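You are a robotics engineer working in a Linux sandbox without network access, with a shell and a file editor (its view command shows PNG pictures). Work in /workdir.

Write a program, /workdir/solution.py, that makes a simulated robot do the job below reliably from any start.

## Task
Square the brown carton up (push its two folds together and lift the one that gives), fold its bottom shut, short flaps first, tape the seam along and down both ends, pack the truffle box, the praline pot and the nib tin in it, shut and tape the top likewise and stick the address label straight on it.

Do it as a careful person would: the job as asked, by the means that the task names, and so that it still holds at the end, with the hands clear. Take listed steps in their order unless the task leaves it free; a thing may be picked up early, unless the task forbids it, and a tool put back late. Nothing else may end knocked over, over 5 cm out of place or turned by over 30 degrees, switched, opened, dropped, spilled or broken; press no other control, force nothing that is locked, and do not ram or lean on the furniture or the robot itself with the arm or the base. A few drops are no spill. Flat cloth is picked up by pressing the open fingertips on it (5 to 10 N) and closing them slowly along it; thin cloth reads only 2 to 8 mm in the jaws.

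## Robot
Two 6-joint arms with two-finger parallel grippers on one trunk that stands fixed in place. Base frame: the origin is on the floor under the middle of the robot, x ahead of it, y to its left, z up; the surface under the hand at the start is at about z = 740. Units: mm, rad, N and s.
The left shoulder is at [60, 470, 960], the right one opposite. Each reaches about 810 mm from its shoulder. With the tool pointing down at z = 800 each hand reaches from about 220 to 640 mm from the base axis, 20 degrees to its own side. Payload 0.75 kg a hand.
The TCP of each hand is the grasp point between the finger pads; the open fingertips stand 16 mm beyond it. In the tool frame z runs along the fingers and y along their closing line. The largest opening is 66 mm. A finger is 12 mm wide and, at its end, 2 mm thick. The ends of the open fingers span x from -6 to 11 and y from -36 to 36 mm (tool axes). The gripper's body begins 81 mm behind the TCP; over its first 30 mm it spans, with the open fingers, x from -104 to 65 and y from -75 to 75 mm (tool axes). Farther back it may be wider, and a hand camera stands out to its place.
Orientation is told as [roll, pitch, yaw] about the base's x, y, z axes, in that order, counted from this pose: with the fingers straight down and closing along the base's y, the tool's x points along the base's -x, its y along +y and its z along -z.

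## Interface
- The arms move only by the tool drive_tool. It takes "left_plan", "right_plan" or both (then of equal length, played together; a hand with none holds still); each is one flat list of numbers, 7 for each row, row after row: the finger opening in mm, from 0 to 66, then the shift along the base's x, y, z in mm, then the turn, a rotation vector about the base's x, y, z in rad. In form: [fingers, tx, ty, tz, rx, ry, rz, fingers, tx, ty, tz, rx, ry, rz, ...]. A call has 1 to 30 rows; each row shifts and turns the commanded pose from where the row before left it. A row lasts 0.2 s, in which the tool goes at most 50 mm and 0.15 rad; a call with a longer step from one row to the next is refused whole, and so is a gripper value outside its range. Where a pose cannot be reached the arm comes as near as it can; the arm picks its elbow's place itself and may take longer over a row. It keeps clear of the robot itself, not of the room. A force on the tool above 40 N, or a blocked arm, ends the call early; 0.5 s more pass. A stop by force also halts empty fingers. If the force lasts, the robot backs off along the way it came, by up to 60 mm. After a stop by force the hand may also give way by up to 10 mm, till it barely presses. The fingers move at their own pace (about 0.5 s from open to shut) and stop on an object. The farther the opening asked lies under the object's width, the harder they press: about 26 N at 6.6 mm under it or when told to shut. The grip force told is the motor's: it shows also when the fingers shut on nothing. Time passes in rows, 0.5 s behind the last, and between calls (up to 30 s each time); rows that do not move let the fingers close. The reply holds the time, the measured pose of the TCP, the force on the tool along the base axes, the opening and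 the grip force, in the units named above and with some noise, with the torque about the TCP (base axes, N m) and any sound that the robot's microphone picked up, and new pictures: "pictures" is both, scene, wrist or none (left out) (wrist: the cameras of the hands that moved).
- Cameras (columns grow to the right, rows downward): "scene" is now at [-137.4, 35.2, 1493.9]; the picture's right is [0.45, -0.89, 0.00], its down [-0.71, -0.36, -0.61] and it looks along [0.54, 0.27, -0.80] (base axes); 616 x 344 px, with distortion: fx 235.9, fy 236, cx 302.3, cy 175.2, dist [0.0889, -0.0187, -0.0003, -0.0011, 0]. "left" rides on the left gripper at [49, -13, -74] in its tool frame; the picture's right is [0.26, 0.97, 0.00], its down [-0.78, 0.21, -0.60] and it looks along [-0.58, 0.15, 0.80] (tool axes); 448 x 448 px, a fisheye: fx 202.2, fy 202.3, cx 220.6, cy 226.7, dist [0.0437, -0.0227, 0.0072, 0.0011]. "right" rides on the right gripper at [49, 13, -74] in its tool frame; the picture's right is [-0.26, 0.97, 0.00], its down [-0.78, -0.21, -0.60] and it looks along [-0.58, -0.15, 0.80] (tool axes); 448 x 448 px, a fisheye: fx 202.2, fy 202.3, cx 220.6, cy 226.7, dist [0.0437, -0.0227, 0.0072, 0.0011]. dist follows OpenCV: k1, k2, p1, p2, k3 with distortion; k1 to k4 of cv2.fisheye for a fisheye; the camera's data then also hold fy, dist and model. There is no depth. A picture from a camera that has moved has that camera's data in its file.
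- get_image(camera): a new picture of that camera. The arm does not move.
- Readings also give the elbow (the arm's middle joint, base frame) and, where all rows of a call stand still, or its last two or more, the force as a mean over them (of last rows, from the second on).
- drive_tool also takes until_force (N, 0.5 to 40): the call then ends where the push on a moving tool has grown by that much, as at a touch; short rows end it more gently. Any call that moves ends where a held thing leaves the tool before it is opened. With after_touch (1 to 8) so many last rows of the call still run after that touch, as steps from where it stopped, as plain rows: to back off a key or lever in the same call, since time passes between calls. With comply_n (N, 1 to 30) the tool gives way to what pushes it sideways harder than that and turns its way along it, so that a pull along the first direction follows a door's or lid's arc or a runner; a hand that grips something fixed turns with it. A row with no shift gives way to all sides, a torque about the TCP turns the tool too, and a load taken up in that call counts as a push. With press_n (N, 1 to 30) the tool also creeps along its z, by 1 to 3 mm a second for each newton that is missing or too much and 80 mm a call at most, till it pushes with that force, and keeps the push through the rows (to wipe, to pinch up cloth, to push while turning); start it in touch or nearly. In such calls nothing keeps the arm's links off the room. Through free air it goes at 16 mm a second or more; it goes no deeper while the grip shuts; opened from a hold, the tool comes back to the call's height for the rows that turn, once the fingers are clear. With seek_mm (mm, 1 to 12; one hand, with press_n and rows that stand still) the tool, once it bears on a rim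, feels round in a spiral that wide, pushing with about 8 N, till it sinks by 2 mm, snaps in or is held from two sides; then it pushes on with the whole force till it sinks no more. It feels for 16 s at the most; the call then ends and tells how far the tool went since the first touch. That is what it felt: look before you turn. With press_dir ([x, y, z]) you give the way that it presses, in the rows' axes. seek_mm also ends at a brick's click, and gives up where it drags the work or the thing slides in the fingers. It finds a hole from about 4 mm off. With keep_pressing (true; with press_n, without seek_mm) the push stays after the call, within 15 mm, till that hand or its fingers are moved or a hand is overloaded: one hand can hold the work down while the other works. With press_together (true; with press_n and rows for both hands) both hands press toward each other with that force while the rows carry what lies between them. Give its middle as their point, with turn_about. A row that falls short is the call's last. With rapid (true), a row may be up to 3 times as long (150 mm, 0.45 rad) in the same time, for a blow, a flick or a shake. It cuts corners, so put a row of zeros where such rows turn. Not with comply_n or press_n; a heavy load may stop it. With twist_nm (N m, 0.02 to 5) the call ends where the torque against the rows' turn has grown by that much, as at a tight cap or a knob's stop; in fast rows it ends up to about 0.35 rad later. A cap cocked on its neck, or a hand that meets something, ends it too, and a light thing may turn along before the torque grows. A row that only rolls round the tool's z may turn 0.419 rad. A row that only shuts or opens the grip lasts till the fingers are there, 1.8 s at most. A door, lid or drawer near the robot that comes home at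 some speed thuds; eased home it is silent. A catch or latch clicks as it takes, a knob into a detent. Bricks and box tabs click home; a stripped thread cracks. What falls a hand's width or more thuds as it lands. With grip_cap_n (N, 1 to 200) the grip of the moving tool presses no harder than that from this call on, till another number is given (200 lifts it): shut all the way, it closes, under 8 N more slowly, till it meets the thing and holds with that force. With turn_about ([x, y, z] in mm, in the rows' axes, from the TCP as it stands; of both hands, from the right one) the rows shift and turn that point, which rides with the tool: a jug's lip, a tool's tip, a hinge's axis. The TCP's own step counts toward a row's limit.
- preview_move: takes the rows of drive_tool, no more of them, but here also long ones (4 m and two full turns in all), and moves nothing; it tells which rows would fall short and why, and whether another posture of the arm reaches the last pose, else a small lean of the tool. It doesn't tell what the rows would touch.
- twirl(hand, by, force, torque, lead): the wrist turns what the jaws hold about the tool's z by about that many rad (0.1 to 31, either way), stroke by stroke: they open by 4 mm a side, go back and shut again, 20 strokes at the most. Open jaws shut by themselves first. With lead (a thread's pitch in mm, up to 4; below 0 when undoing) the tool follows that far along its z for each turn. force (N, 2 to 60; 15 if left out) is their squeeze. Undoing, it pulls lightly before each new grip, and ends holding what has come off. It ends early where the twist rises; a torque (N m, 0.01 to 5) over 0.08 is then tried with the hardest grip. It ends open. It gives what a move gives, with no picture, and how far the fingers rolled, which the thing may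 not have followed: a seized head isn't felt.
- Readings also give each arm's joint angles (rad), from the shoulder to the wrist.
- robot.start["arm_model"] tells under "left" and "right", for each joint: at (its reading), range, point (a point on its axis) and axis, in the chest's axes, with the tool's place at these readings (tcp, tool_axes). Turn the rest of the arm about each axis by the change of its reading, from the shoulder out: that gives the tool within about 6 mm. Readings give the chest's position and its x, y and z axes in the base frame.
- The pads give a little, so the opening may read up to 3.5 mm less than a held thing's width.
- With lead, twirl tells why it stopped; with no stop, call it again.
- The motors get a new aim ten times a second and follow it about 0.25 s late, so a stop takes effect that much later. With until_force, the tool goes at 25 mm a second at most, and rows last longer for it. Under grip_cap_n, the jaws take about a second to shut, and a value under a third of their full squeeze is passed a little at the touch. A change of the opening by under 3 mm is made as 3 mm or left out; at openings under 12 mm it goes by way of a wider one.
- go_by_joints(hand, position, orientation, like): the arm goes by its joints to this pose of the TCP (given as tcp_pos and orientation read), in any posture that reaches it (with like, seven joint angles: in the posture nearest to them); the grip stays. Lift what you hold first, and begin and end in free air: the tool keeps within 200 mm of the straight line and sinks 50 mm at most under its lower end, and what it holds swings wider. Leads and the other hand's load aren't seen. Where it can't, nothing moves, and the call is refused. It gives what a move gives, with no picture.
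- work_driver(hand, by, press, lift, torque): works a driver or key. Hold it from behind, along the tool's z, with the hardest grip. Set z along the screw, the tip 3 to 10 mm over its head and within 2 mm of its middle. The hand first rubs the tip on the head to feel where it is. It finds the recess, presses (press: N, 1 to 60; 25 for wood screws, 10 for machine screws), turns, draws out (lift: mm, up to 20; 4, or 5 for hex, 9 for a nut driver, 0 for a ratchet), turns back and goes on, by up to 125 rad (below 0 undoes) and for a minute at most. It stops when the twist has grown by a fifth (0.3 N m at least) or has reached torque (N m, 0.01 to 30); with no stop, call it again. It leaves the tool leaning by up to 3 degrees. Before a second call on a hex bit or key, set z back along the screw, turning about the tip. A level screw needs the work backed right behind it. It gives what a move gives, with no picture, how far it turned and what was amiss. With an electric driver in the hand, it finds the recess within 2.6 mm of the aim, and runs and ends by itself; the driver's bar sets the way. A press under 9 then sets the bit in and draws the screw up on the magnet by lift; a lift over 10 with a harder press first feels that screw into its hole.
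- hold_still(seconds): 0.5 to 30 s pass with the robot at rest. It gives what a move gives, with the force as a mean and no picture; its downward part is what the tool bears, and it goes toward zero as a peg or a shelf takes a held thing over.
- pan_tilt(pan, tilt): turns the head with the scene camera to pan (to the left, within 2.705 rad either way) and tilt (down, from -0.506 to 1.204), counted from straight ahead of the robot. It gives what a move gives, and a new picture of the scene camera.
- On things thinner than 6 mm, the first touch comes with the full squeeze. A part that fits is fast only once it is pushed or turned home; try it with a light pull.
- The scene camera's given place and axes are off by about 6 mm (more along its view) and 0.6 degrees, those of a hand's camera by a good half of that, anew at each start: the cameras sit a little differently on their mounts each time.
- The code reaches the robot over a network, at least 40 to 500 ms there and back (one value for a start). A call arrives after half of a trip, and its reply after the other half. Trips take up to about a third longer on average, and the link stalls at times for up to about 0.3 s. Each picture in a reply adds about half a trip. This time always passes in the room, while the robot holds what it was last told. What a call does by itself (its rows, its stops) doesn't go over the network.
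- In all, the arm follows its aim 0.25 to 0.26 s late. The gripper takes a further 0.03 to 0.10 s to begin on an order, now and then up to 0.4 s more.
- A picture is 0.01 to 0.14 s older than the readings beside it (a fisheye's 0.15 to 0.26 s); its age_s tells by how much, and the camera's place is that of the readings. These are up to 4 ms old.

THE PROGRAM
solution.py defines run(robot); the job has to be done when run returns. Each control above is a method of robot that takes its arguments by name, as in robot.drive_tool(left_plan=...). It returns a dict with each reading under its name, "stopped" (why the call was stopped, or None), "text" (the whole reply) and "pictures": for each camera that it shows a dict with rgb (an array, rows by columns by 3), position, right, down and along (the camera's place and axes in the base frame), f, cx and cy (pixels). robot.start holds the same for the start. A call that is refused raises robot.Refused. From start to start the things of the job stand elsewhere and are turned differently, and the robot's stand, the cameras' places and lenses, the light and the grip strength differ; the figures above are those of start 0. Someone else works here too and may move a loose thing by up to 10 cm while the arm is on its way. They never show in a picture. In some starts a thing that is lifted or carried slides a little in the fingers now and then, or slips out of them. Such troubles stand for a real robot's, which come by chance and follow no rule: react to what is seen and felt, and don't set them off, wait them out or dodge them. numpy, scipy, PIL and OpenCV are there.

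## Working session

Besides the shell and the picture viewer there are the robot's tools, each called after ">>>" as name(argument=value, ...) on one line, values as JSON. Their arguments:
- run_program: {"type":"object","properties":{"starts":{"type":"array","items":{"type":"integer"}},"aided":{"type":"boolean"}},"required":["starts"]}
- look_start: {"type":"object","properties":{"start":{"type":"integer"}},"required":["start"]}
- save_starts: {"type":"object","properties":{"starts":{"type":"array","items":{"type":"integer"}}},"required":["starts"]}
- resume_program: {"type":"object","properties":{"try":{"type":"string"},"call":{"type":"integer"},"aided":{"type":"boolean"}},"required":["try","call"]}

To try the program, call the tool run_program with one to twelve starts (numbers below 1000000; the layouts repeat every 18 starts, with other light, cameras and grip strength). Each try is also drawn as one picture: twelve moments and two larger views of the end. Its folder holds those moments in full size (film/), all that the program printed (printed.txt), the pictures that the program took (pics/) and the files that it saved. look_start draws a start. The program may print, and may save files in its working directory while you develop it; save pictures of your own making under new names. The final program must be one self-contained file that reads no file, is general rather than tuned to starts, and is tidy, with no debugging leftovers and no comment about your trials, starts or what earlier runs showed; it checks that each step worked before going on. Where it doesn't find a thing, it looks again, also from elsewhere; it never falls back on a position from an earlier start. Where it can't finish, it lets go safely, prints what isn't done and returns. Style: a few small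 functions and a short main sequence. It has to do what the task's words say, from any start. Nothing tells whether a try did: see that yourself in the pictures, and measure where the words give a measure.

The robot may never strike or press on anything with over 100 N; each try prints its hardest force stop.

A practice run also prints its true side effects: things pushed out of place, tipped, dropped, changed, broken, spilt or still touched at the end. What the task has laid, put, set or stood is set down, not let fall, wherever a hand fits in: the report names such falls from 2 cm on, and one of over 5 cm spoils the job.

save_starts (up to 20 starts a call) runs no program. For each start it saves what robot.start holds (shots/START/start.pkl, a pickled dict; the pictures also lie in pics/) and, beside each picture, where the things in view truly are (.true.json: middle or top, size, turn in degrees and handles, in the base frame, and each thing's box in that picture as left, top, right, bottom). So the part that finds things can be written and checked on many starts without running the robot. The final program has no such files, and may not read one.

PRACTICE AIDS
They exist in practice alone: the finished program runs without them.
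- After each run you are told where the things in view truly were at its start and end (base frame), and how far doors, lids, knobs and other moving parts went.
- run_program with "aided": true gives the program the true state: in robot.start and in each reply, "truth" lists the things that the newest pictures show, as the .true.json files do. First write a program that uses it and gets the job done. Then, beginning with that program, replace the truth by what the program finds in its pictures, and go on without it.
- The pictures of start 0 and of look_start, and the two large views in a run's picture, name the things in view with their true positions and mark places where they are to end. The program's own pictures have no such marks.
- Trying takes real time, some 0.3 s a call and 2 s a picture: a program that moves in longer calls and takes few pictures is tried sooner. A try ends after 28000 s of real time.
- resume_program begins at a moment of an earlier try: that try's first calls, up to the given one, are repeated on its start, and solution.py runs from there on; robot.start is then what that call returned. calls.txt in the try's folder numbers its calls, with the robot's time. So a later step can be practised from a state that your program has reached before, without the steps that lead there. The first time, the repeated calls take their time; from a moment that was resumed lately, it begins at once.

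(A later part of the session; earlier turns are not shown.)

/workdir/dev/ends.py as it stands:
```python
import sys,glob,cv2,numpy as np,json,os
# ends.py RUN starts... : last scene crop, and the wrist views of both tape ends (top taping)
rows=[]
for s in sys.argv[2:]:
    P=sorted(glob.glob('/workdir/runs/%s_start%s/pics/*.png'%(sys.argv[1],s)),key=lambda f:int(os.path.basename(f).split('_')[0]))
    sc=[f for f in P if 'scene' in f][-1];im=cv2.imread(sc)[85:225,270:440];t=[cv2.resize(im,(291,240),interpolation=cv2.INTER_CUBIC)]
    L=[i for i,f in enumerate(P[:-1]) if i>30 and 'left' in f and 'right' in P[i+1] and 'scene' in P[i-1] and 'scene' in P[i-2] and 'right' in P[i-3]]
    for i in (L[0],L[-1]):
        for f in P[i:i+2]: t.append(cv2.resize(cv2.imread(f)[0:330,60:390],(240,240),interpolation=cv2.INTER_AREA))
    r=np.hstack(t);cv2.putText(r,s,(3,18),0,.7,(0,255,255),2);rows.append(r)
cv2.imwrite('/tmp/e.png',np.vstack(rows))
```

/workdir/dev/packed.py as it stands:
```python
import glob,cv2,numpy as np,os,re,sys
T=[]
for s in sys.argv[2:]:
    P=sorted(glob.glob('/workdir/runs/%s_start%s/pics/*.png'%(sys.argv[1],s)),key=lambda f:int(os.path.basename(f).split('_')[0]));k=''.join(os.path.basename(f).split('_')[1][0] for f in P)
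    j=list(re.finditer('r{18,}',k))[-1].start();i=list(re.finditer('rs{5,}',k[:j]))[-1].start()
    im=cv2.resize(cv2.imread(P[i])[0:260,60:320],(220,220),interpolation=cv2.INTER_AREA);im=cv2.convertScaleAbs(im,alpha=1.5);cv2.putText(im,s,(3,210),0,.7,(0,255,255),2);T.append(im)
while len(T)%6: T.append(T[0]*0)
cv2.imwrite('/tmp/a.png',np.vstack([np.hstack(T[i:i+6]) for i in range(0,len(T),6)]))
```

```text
truly, at the start (base frame, mm): truffle box middle [474.0, 111.0, 757.0], turned -94.0 degrees; brown carton inside top [421.0, -100.0, 818.0], turned -96.0 degrees; praline pot middle [469.0, 268.0, 773.0], turned -172.0 degrees; nib tin middle [387.0, 317.0, 776.0], turned 5.0 degrees; address label middle [638.0, 196.0, 815.0], turned -106.0 degrees; brown carton left bottom flap middle [384.0, -61.0, 748.0], turned to 0.0 degrees (shut 90.0, open 0.0); brown carton front bottom flap middle [377.0, -96.0, 742.0], turned to 0.0 degrees (shut 90.0, open 0.0); brown carton left wall middle [466.0, -70.0, 748.0], turned to 2.0 degrees (shut 90.0, open 0.0); brown carton back bottom flap middle [360.0, -245.0, 751.0], turned to 0.0 degrees (shut 90.0, open 0.0); brown carton back wall middle [446.0, -254.0, 751.0], turned to 178.0 degrees (shut 90.0, open 0.0); brown carton left top flap middle [548.0, -79.0, 748.0], turned to 0.0 degrees (shut 90.0, open 0.0); brown carton front top flap middle [548.0, -115.0, 742.0], turned to 0.0 degrees (shut 90.0, open 0.0); brown carton back top flap middle [532.0, -264.0, 751.0], turned to 0.0 degrees (shut 90.0, open 0.0); label feeder middle [662.0, 188.0, 777.0], turned -106.0 degrees
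truly, at the end (base frame, mm): brown carton middle [456.0, -118.0, 790.0], turned -57.0 degrees; address label middle [419.0, -140.0, 840.0], turned -146.0 degrees; brown carton right top flap middle [433.0, -224.0, 834.0], turned to 89.9 degrees (shut 90.0, open 0.0); brown carton back top flap middle [362.0, -185.0, 838.0], turned to 90.2 degrees (shut 90.0, open 0.0); brown carton right wall middle [454.0, -256.0, 790.0], turned to 88.5 degrees (shut 90.0, open 0.0); brown carton back wall middle [330.0, -206.0, 790.0], turned to 91.5 degrees (shut 90.0, open 0.0); red tape gun middle [489.0, -492.0, 769.0], turned 24.0 degrees; brown carton front top flap middle [424.0, -139.0, 838.0], turned to 90.2 degrees (shut 90.0, open 0.0); brown carton left top flap middle [353.0, -100.0, 834.0], turned to 89.9 degrees (shut 90.0, open 0.0)
truly, parts that move: brown carton left bottom flap turns from 90 (shut) to 0 (open) degrees: 0 at the start, 0 to 152 on the way, 89.7 at the end; brown carton front bottom flap turns from 90 (shut) to 0 (open) degrees: 0 at the start, 0 to 90.4 on the way, 90 at the end; brown carton left wall turns from 90 (shut) to 0 (open) degrees: 2 at the start, 2 to 135 on the way, 88.5 at the end; brown carton back bottom flap turns from 90 (shut) to 0 (open) degrees: 0 at the start, 0 to 90.3 on the way, 90 at the end; brown carton back wall turns from 90 (shut) to 0 (open) degrees: 178 at the start, 45 to 178 on the way, 91.5 at the end; brown carton left top flap turns from 90 (shut) to 0 (open) degrees: 0 at the start, -0.8 to 99.9 on the way, 89.9 at the end; brown carton front top flap turns from 90 (shut) to 0 (open) degrees: 0 at the start, -0.1 to 90.3 on the way, 90.2 at the end; brown carton back top flap turns from 90 (shut) to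 0 (open) degrees: 0 at the start, 0 to 90.6 on the way, 90.2 at the end

start 152: the program ran to its end; ended at 1306 s after 663 calls; force stops 0; side effects: none; picture: runs/109_start152/film.png
truly, at the start (base frame, mm): truffle box middle [490.0, 204.0, 757.0], turned -55.0 degrees; brown carton inside top [463.0, -99.0, 818.0], turned -101.0 degrees; praline pot middle [381.0, 294.0, 773.0], turned -32.0 degrees; nib tin middle [379.0, 129.0, 776.0], turned 10.0 degrees; address label middle [634.0, 168.0, 815.0], turned -81.0 degrees; brown carton back bottom flap middle [392.0, -238.0, 751.0], turned to 0.0 degrees (shut 90.0, open 0.0); brown carton front bottom flap middle [420.0, -91.0, 742.0], turned to 0.0 degrees (shut 90.0, open 0.0); brown carton left bottom flap middle [430.0, -57.0, 748.0], turned to 0.0 degrees (shut 90.0, open 0.0); brown carton back wall middle [476.0, -254.0, 751.0], turned to 178.0 degrees (shut 90.0, open 0.0); brown carton left wall middle [511.0, -73.0, 748.0], turned to 2.0 degrees (shut 90.0, open 0.0); label feeder middle [659.0, 173.0, 777.0], turned -81.0 degrees; brown carton back top flap middle [561.0, -271.0, 751.0], turned to 0.0 degrees (shut 90.0, open 0.0); brown carton left top flap middle [592.0, -88.0, 748.0], turned to 0.0 degrees (shut 90.0, open 0.0); brown carton front top flap middle [589.0, -123.0, 742.0], turned to 0.0 degrees (shut 90.0, open 0.0)
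truly, at the end (base frame, mm): brown carton middle [450.0, -122.0, 790.0], turned -56.0 degrees; address label middle [412.0, -148.0, 840.0], turned -147.0 degrees; brown carton right top flap middle [427.0, -229.0, 834.0], turned to 89.9 degrees (shut 90.0, open 0.0); brown carton back top flap middle [357.0, -191.0, 838.0], turned to 90.2 degrees (shut 90.0, open 0.0); brown carton right wall middle [449.0, -260.0, 790.0], turned to 87.8 degrees (shut 90.0, open 0.0); brown carton back wall middle [325.0, -212.0, 790.0], turned to 92.2 degrees (shut 90.0, open 0.0); red tape gun middle [481.0, -483.0, 769.0], turned 6.0 degrees; brown carton front top flap middle [418.0, -144.0, 838.0], turned to 90.2 degrees (shut 90.0, open 0.0); brown carton left top flap middle [348.0, -105.0, 834.0], turned to 89.9 degrees (shut 90.0, open 0.0)
truly, parts that move: brown carton back bottom flap turns from 90 (shut) to 0 (open) degrees: 0 at the start, 0 to 90.4 on the way, 90 at the end; brown carton front bottom flap turns from 90 (shut) to 0 (open) degrees: 0 at the start, 0 to 90.4 on the way, 90 at the end; brown carton left bottom flap turns from 90 (shut) to 0 (open) degrees: 0 at the start, 0 to 152.2 on the way, 89.7 at the end; brown carton back wall turns from 90 (shut) to 0 (open) degrees: 178 at the start, 45 to 178 on the way, 92.2 at the end; brown carton left wall turns from 90 (shut) to 0 (open) degrees: 2 at the start, 2 to 135 on the way, 87.8 at the end; brown carton back top flap turns from 90 (shut) to 0 (open) degrees: 0 at the start, -0.6 to 90.4 on the way, 90.2 at the end; brown carton left top flap turns from 90 (shut) to 0 (open) degrees: 0 at the start, -1.4 to 99.7 on the way, 89.9 at the end; brown carton front top flap turns from 90 (shut) to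 0 (open) degrees: 0 at the start, -0.1 to 90.3 on the way, 90.2 at the end

start 153: the program ran to its end; ended at 1468 s after 689 calls; force stops 0; side effects: none; picture: runs/109_start153/film.png
truly, at the start (base frame, mm): truffle box middle [342.0, 144.0, 757.0], turned -13.0 degrees; brown carton inside top [438.0, -73.0, 818.0], turned -82.0 degrees; praline pot middle [603.0, 88.0, 773.0], turned 32.0 degrees; nib tin middle [338.0, 292.0, 776.0], turned 52.0 degrees; address label middle [477.0, 261.0, 815.0], turned -86.0 degrees; brown carton left bottom flap middle [393.0, -44.0, 748.0], turned to 0.0 degrees (shut 90.0, open 0.0); brown carton front bottom flap middle [394.0, -79.0, 742.0], turned to 0.0 degrees (shut 90.0, open 0.0); brown carton left wall middle [475.0, -33.0, 748.0], turned to 2.0 degrees (shut 90.0, open 0.0); brown carton back bottom flap middle [414.0, -228.0, 751.0], turned to 0.0 degrees (shut 90.0, open 0.0); brown carton back wall middle [500.0, -216.0, 751.0], turned to 178.0 degrees (shut 90.0, open 0.0); brown carton left top flap middle [557.0, -22.0, 748.0], turned to 0.0 degrees (shut 90.0, open 0.0); brown carton front top flap middle [565.0, -56.0, 742.0], turned to 0.0 degrees (shut 90.0, open 0.0); brown carton back top flap middle [585.0, -205.0, 751.0], turned to 0.0 degrees (shut 90.0, open 0.0); label feeder middle [503.0, 263.0, 777.0], turned -86.0 degrees
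truly, at the end (base frame, mm): brown carton middle [455.0, -113.0, 790.0], turned -56.0 degrees; address label middle [421.0, -140.0, 840.0], turned -146.0 degrees; brown carton right top flap middle [433.0, -220.0, 834.0], turned to 89.9 degrees (shut 90.0, open 0.0); brown carton back top flap middle [363.0, -183.0, 838.0], turned to 90.2 degrees (shut 90.0, open 0.0); red tape gun middle [443.0, -516.0, 769.0], turned -32.0 degrees; brown carton right wall middle [456.0, -251.0, 790.0], turned to 87.5 degrees (shut 90.0, open 0.0); brown carton back wall middle [331.0, -205.0, 790.0], turned to 92.5 degrees (shut 90.0, open 0.0); brown carton front top flap middle [423.0, -134.0, 838.0], turned to 90.2 degrees (shut 90.0, open 0.0); label feeder middle [503.0, 263.0, 777.0], turned -86.0 degrees; brown carton left top flap middle [353.0, -97.0, 834.0], turned to 89.9 degrees (shut 90.0, open 0.0)
truly, parts that move: brown carton left bottom flap turns from 90 (shut) to 0 (open) degrees: 0 at the start, 0 to 150.9 on the way, 89.7 at the end; brown carton front bottom flap turns from 90 (shut) to 0 (open) degrees: 0 at the start, 0 to 90.3 on the way, 90 at the end; brown carton left wall turns from 90 (shut) to 0 (open) degrees: 2 at the start, 2 to 135 on the way, 87.5 at the end; brown carton back bottom flap turns from 90 (shut) to 0 (open) degrees: 0 at the start, 0 to 90.3 on the way, 90 at the end; brown carton back wall turns from 90 (shut) to 0 (open) degrees: 178 at the start, 45 to 178 on the way, 92.5 at the end; brown carton left top flap turns from 90 (shut) to 0 (open) degrees: 0 at the start, -0.9 to 100 on the way, 89.9 at the end; brown carton front top flap turns from 90 (shut) to 0 (open) degrees: 0 at the start, 0 to 90.3 on the way, 90.2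 at the end; brown carton back top flap turns from 90 (shut) to 0 (open) degrees: 0 at the start, -1.7 to 90.4 on the way, 90.2 at the end
Trouble with packing the praline pot: stopped in row 10 (right hand): the held thing left the tool; the commanded pose is now the measured one.

start 154: the program ran to its end; ended at 1364 s after 652 calls; force stops 0; side effects: none; picture: runs/109_start154/film.png
truly, at the start (base frame, mm): brown carton middle [430.0, -105.0, 742.0], turned -90.0 degrees; truffle box middle [444.0, 230.0, 757.0], turned 160.0 degrees; brown carton inside top [388.0, -105.0, 818.0], turned -90.0 degrees; praline pot middle [481.0, 63.0, 773.0], turned 4.0 degrees; nib tin middle [381.0, 107.0, 776.0], turned -17.0 degrees; address label middle [565.0, 150.0, 815.0], turned -90.0 degrees; brown carton left bottom flap middle [348.0, -70.0, 748.0], turned to 0.0 degrees (shut 90.0, open 0.0); brown carton front bottom flap middle [344.0, -105.0, 742.0], turned to 0.0 degrees (shut 90.0, open 0.0); brown carton left wall middle [430.0, -70.0, 748.0], turned to 2.0 degrees (shut 90.0, open 0.0); brown carton back bottom flap middle [344.0, -255.0, 751.0], turned to 0.0 degrees (shut 90.0, open 0.0); brown carton back wall middle [430.0, -255.0, 751.0], turned to 178.0 degrees (shut 90.0, open 0.0); brown carton left top flap middle [512.0, -70.0, 748.0], turned to 0.0 degrees (shut 90.0, open 0.0); brown carton front top flap middle [516.0, -105.0, 742.0], turned to 0.0 degrees (shut 90.0, open 0.0); brown carton back top flap middle [516.0, -255.0, 751.0], turned to 0.0 degrees (shut 90.0, open 0.0); label feeder middle [591.0, 150.0, 777.0], turned -90.0 degrees
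truly, at the end (base frame, mm): brown carton middle [453.0, -119.0, 790.0], turned -55.0 degrees; address label middle [418.0, -148.0, 840.0], turned -146.0 degrees; brown carton right top flap middle [433.0, -226.0, 834.0], turned to 90.5 degrees (shut 90.0, open 0.0); brown carton back top flap middle [362.0, -189.0, 838.0], turned to 90.2 degrees (shut 90.0, open 0.0); red tape gun middle [454.0, -513.0, 769.0], turned 10.0 degrees; brown carton back wall middle [330.0, -211.0, 790.0], turned to 92.5 degrees (shut 90.0, open 0.0); brown carton right wall middle [455.0, -257.0, 790.0], turned to 87.5 degrees (shut 90.0, open 0.0); brown carton front top flap middle [422.0, -140.0, 838.0], turned to 90.2 degrees (shut 90.0, open 0.0); brown carton left top flap middle [351.0, -103.0, 834.0], turned to 89.9 degrees (shut 90.0, open 0.0)
truly, parts that move: brown carton left bottom flap turns from 90 (shut) to 0 (open) degrees: 0 at the start, 0 to 153.9 on the way, 89.7 at the end; brown carton front bottom flap turns from 90 (shut) to 0 (open) degrees: 0 at the start, 0 to 90.4 on the way, 90 at the end; brown carton left wall turns from 90 (shut) to 0 (open) degrees: 2 at the start, 2 to 135 on the way, 87.5 at the end; brown carton back bottom flap turns from 90 (shut) to 0 (open) degrees: 0 at the start, 0 to 90.3 on the way, 90 at the end; brown carton back wall turns from 90 (shut) to 0 (open) degrees: 178 at the start, 45 to 178 on the way, 92.5 at the end; brown carton left top flap turns from 90 (shut) to 0 (open) degrees: 0 at the start, -1.2 to 100 on the way, 89.9 at the end; brown carton front top flap turns from 90 (shut) to 0 (open) degrees: 0 at the start, 0 to 90.3 on the way, 90.2 at the end; brown carton back top flap turns from 90 (shut) to 0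 (open) degrees: 0 at the start, -1.8 to 90.4 on the way, 90.2 at the end

start 155: the program ran to its end; ended at 1368 s after 672 calls; force stops 0; side effects: none; picture: runs/109_start155/film.png
truly, at the start (base frame, mm): truffle box middle [507.0, 217.0, 757.0], turned -117.0 degrees; brown carton inside top [422.0, -63.0, 818.0], turned -100.0 degrees; praline pot middle [444.0, 95.0, 773.0], turned 75.0 degrees; nib tin middle [348.0, 224.0, 776.0], turned -139.0 degrees; address label middle [615.0, 150.0, 815.0], turned -90.0 degrees; brown carton front bottom flap middle [378.0, -55.0, 742.0], turned to 0.0 degrees (shut 90.0, open 0.0); brown carton left bottom flap middle [388.0, -22.0, 748.0], turned to 0.0 degrees (shut 90.0, open 0.0); brown carton back bottom flap middle [351.0, -203.0, 751.0], turned to 0.0 degrees (shut 90.0, open 0.0); brown carton left wall middle [469.0, -36.0, 748.0], turned to 2.0 degrees (shut 90.0, open 0.0); brown carton back wall middle [436.0, -218.0, 751.0], turned to 178.0 degrees (shut 90.0, open 0.0); brown carton left top flap middle [551.0, -51.0, 748.0], turned to 0.0 degrees (shut 90.0, open 0.0); brown carton front top flap middle [548.0, -86.0, 742.0], turned to 0.0 degrees (shut 90.0, open 0.0); brown carton back top flap middle [521.0, -234.0, 751.0], turned to 0.0 degrees (shut 90.0, open 0.0); label feeder middle [641.0, 150.0, 777.0], turned -90.0 degrees
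truly, at the end (base frame, mm): brown carton middle [462.0, -120.0, 790.0], turned -56.0 degrees; address label middle [423.0, -145.0, 840.0], turned -147.0 degrees; brown carton right top flap middle [439.0, -227.0, 834.0], turned to 90.1 degrees (shut 90.0, open 0.0); brown carton back top flap middle [369.0, -189.0, 838.0], turned to 90.2 degrees (shut 90.0, open 0.0); brown carton back wall middle [337.0, -210.0, 790.0], turned to 92.5 degrees (shut 90.0, open 0.0); brown carton right wall middle [461.0, -258.0, 790.0], turned to 87.5 degrees (shut 90.0, open 0.0); red tape gun middle [506.0, -514.0, 769.0], turned 10.0 degrees; brown carton front top flap middle [430.0, -141.0, 838.0], turned to 90.2 degrees (shut 90.0, open 0.0); brown carton left top flap middle [360.0, -102.0, 834.0], turned to 89.9 degrees (shut 90.0, open 0.0)
truly, parts that move: brown carton front bottom flap turns from 90 (shut) to 0 (open) degrees: 0 at the start, 0 to 90.3 on the way, 90 at the end; brown carton left bottom flap turns from 90 (shut) to 0 (open) degrees: 0 at the start, 0 to 150.2 on the way, 89.7 at the end; brown carton back bottom flap turns from 90 (shut) to 0 (open) degrees: 0 at the start, 0 to 90.3 on the way, 90 at the end; brown carton left wall turns from 90 (shut) to 0 (open) degrees: 2 at the start, 2 to 135 on the way, 87.5 at the end; brown carton back wall turns from 90 (shut) to 0 (open) degrees: 178 at the start, 45 to 178 on the way, 92.5 at the end; brown carton left top flap turns from 90 (shut) to 0 (open) degrees: 0 at the start, -1.5 to 99.9 on the way, 89.9 at the end; brown carton front top flap turns from 90 (shut) to 0 (open) degrees: 0 at the start, -0.4 to 90.3 on the way, 90.2 at the end; brown carton back top flap turns from 90 (shut) to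 0 (open) degrees: 0 at the start, -1 to 90.4 on the way, 90.2 at the end
```

```bash
cd /workdir; python3 dev/ends.py 109 144 145 146 147 148 149 && cp /tmp/e.png /tmp/e1.png; python3 dev/ends.py 109 150 151 152 153 154 155 && cp /tmp/e.png /tmp/e2.png; python3 dev/packed.py 109 144 145 146 147 148 149 150 151 152 153 154 155
```

```text
(no output)
```

View /tmp/e1.png

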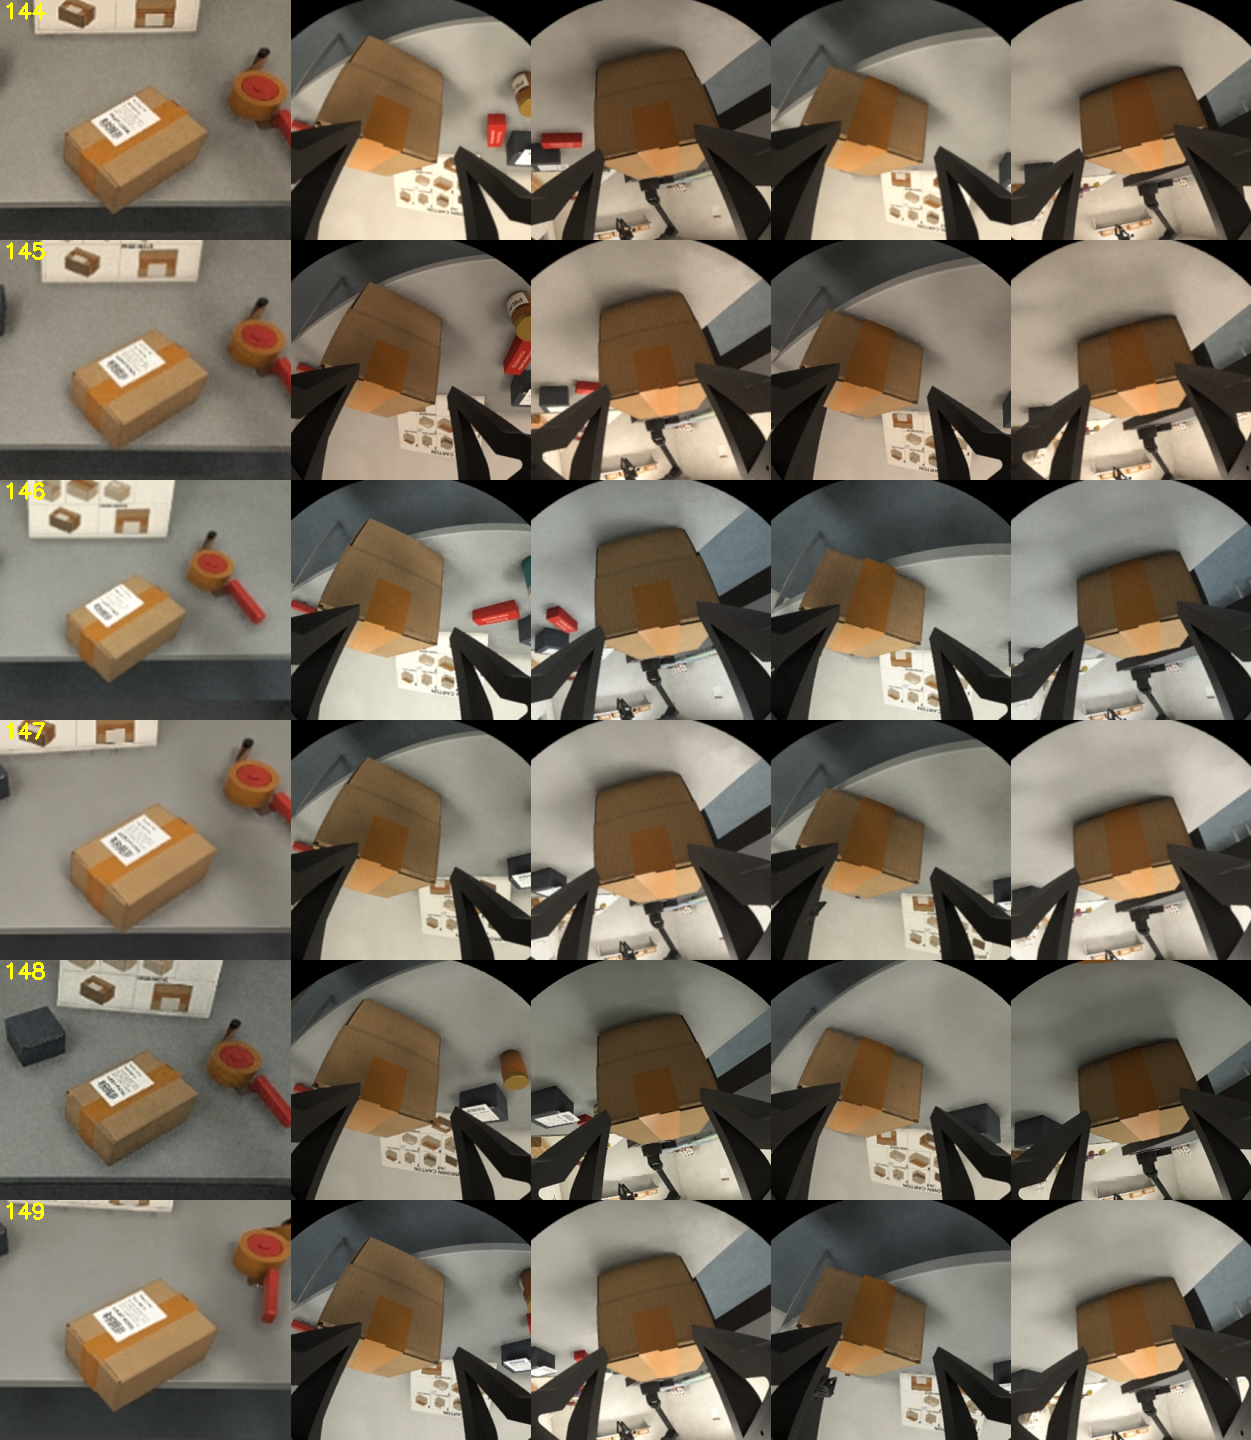

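View /tmp/e2.png

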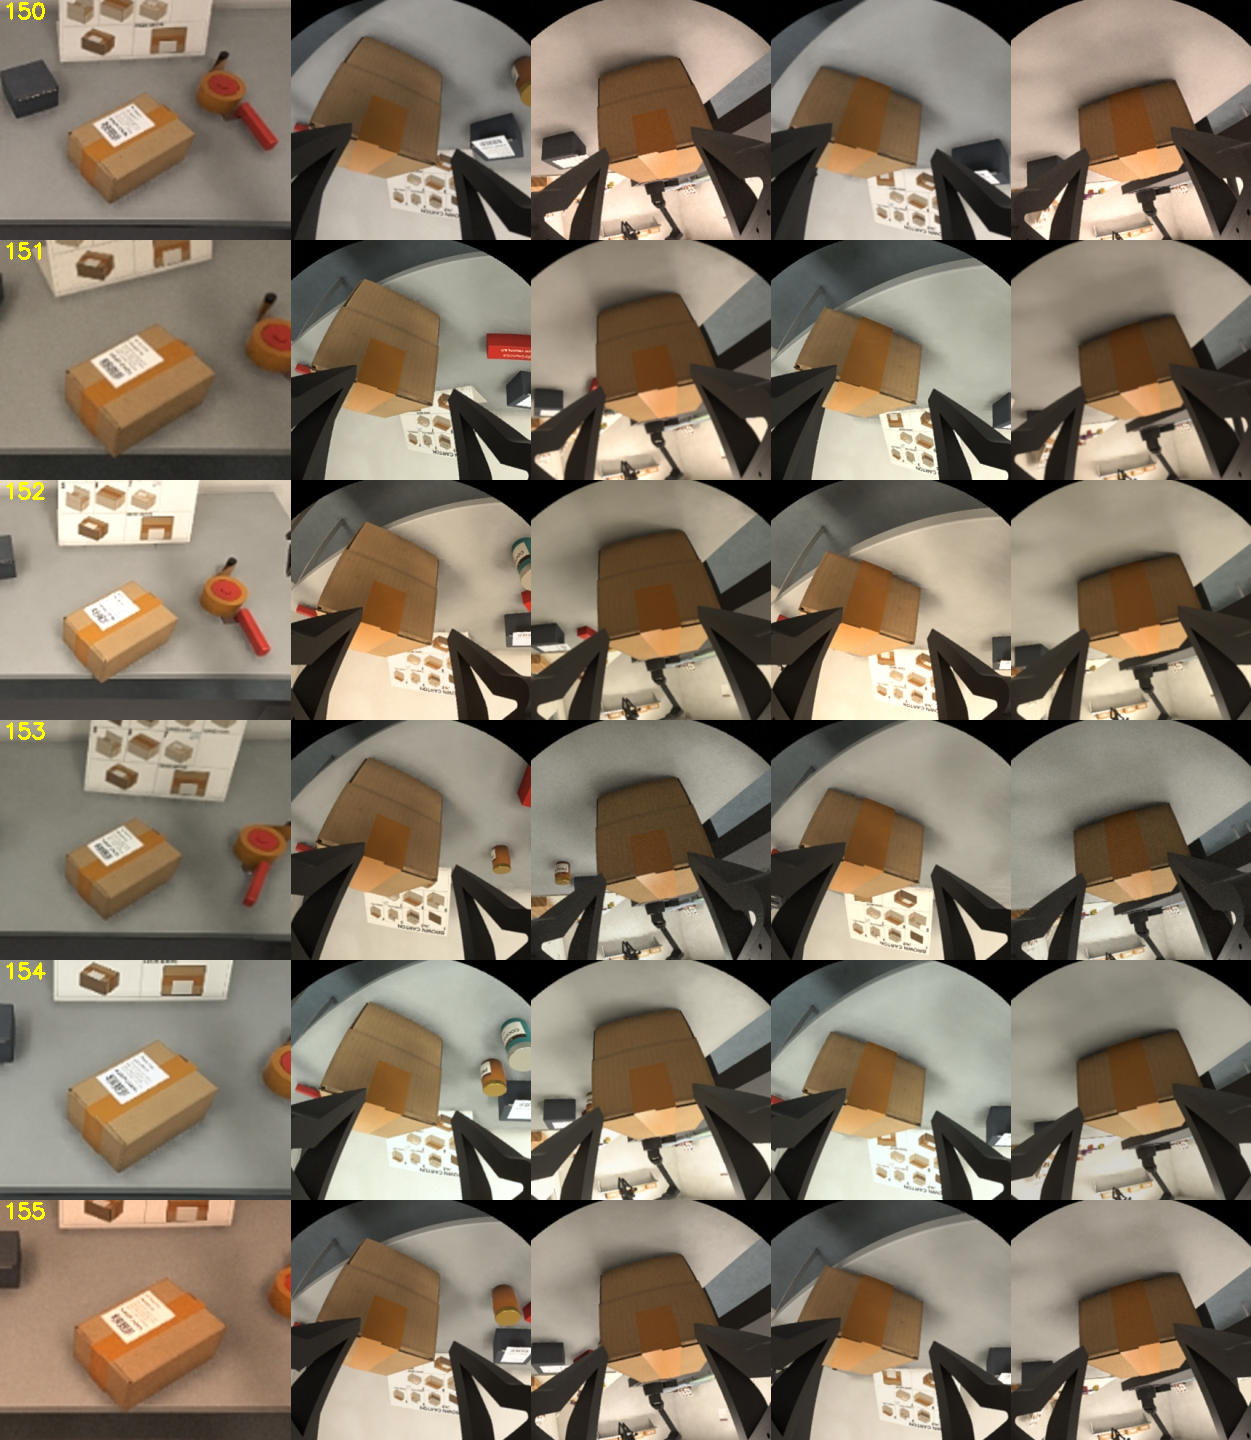

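View /tmp/a.png

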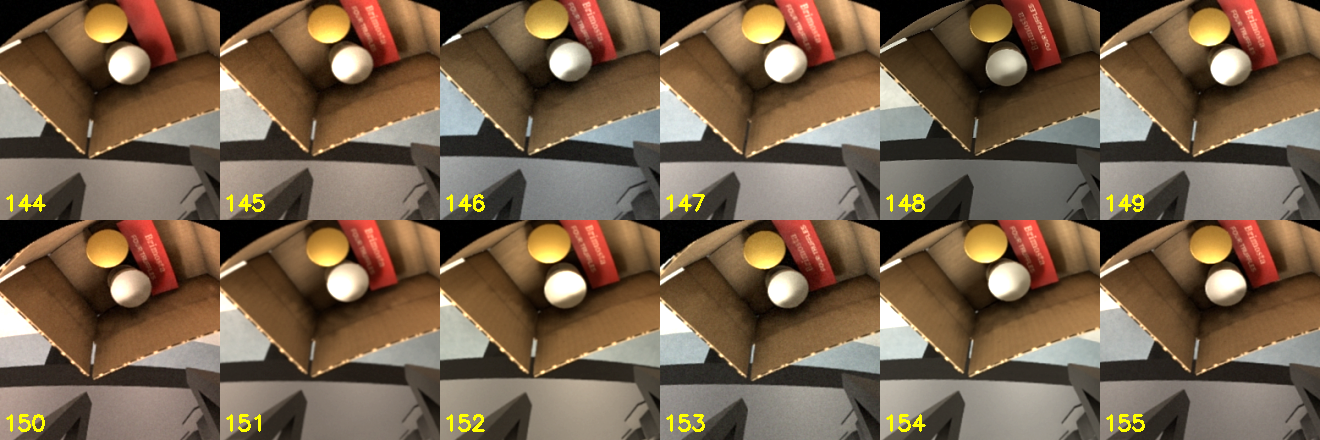

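```bash
cd /workdir; ls runs/109_start144/pics/*.png | xargs -n1 basename | awk -F_ '$1>335 && $1<450' | tr '\n' ' '
```

```text
351_scene.png 352_scene.png 353_scene.png 354_scene.png 355_scene.png 357_left.png 359_left.png 364_left.png 367_left.png 377_scene.png 379_right.png 381_right.png 386_right.png 387_scene.png 394_scene.png 395_scene.png 397_right.png 399_scene.png 400_scene.png 401_scene.png 403_left.png 405_scene.png 407_left.png 409_left.png 414_left.png 417_left.png 427_scene.png 429_right.png 431_right.png 436_right.png 437_scene.png 439_right.png 
```

```bash
cd /workdir && python3 - <<'E'
import cv2,numpy as np,glob
r='runs/109_start144/pics/'
ims=[]
for n in (381,386,399,403,409,414,431,436):
    f=glob.glob(r+'%03d_*.png'%n)[0];im=cv2.imread(f)
    if 'scene' in f: im=cv2.resize(im[40:244,200:404],(300,300),interpolation=cv2.INTER_CUBIC)
    else: im=cv2.resize(im[:340,50:390],(300,300),interpolation=cv2.INTER_AREA)
    cv2.putText(im,str(n),(3,14),0,.5,(0,255,255),1);ims.append(im)
cv2.imwrite('/tmp/a.png',np.vstack([np.hstack(ims[i:i+4]) for i in range(0,8,4)]))
E
cmp solution.py dev/solution_109.py && cmp solution.py runs/109_start144/solution.py && echo "solution.py is the tested file"; grep -n "#" solution.py | grep -v "# -----" | cut -c1-170
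```

```text
solution.py is the tested file
140:# A calibration holds the camera's turn and shift on its mount, the joints' offsets, and the shoulder's shift and tilt.
837:        arm.error[2] = min(arm.error[2], 2)  # a thing that has landed early must not be forced down
999:    right.shift(0 * Z, push=-Z * 4, trim=0)  # keeps the carton's base from sliding away once the stop is gone
1032:WORK_PLACE = vec(391, -161, 127.5, 90)  # only close to here can both hands reach all over the upturned carton
1216:GUN_WORK_PLACE = vec(500, -540, 25)  # within easy reach, and clear of the hand that turns the carton over
1437:# Where each thing goes, counted from the carton's middle, and how the right hand holds it to clear the flaps.
```

View /tmp/a.png

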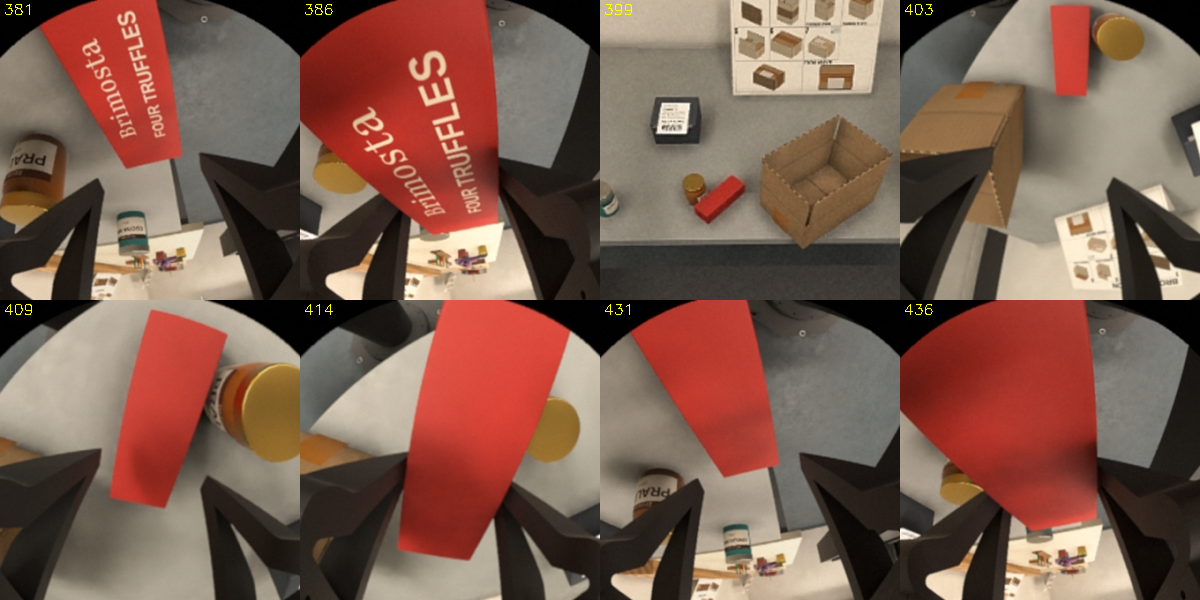

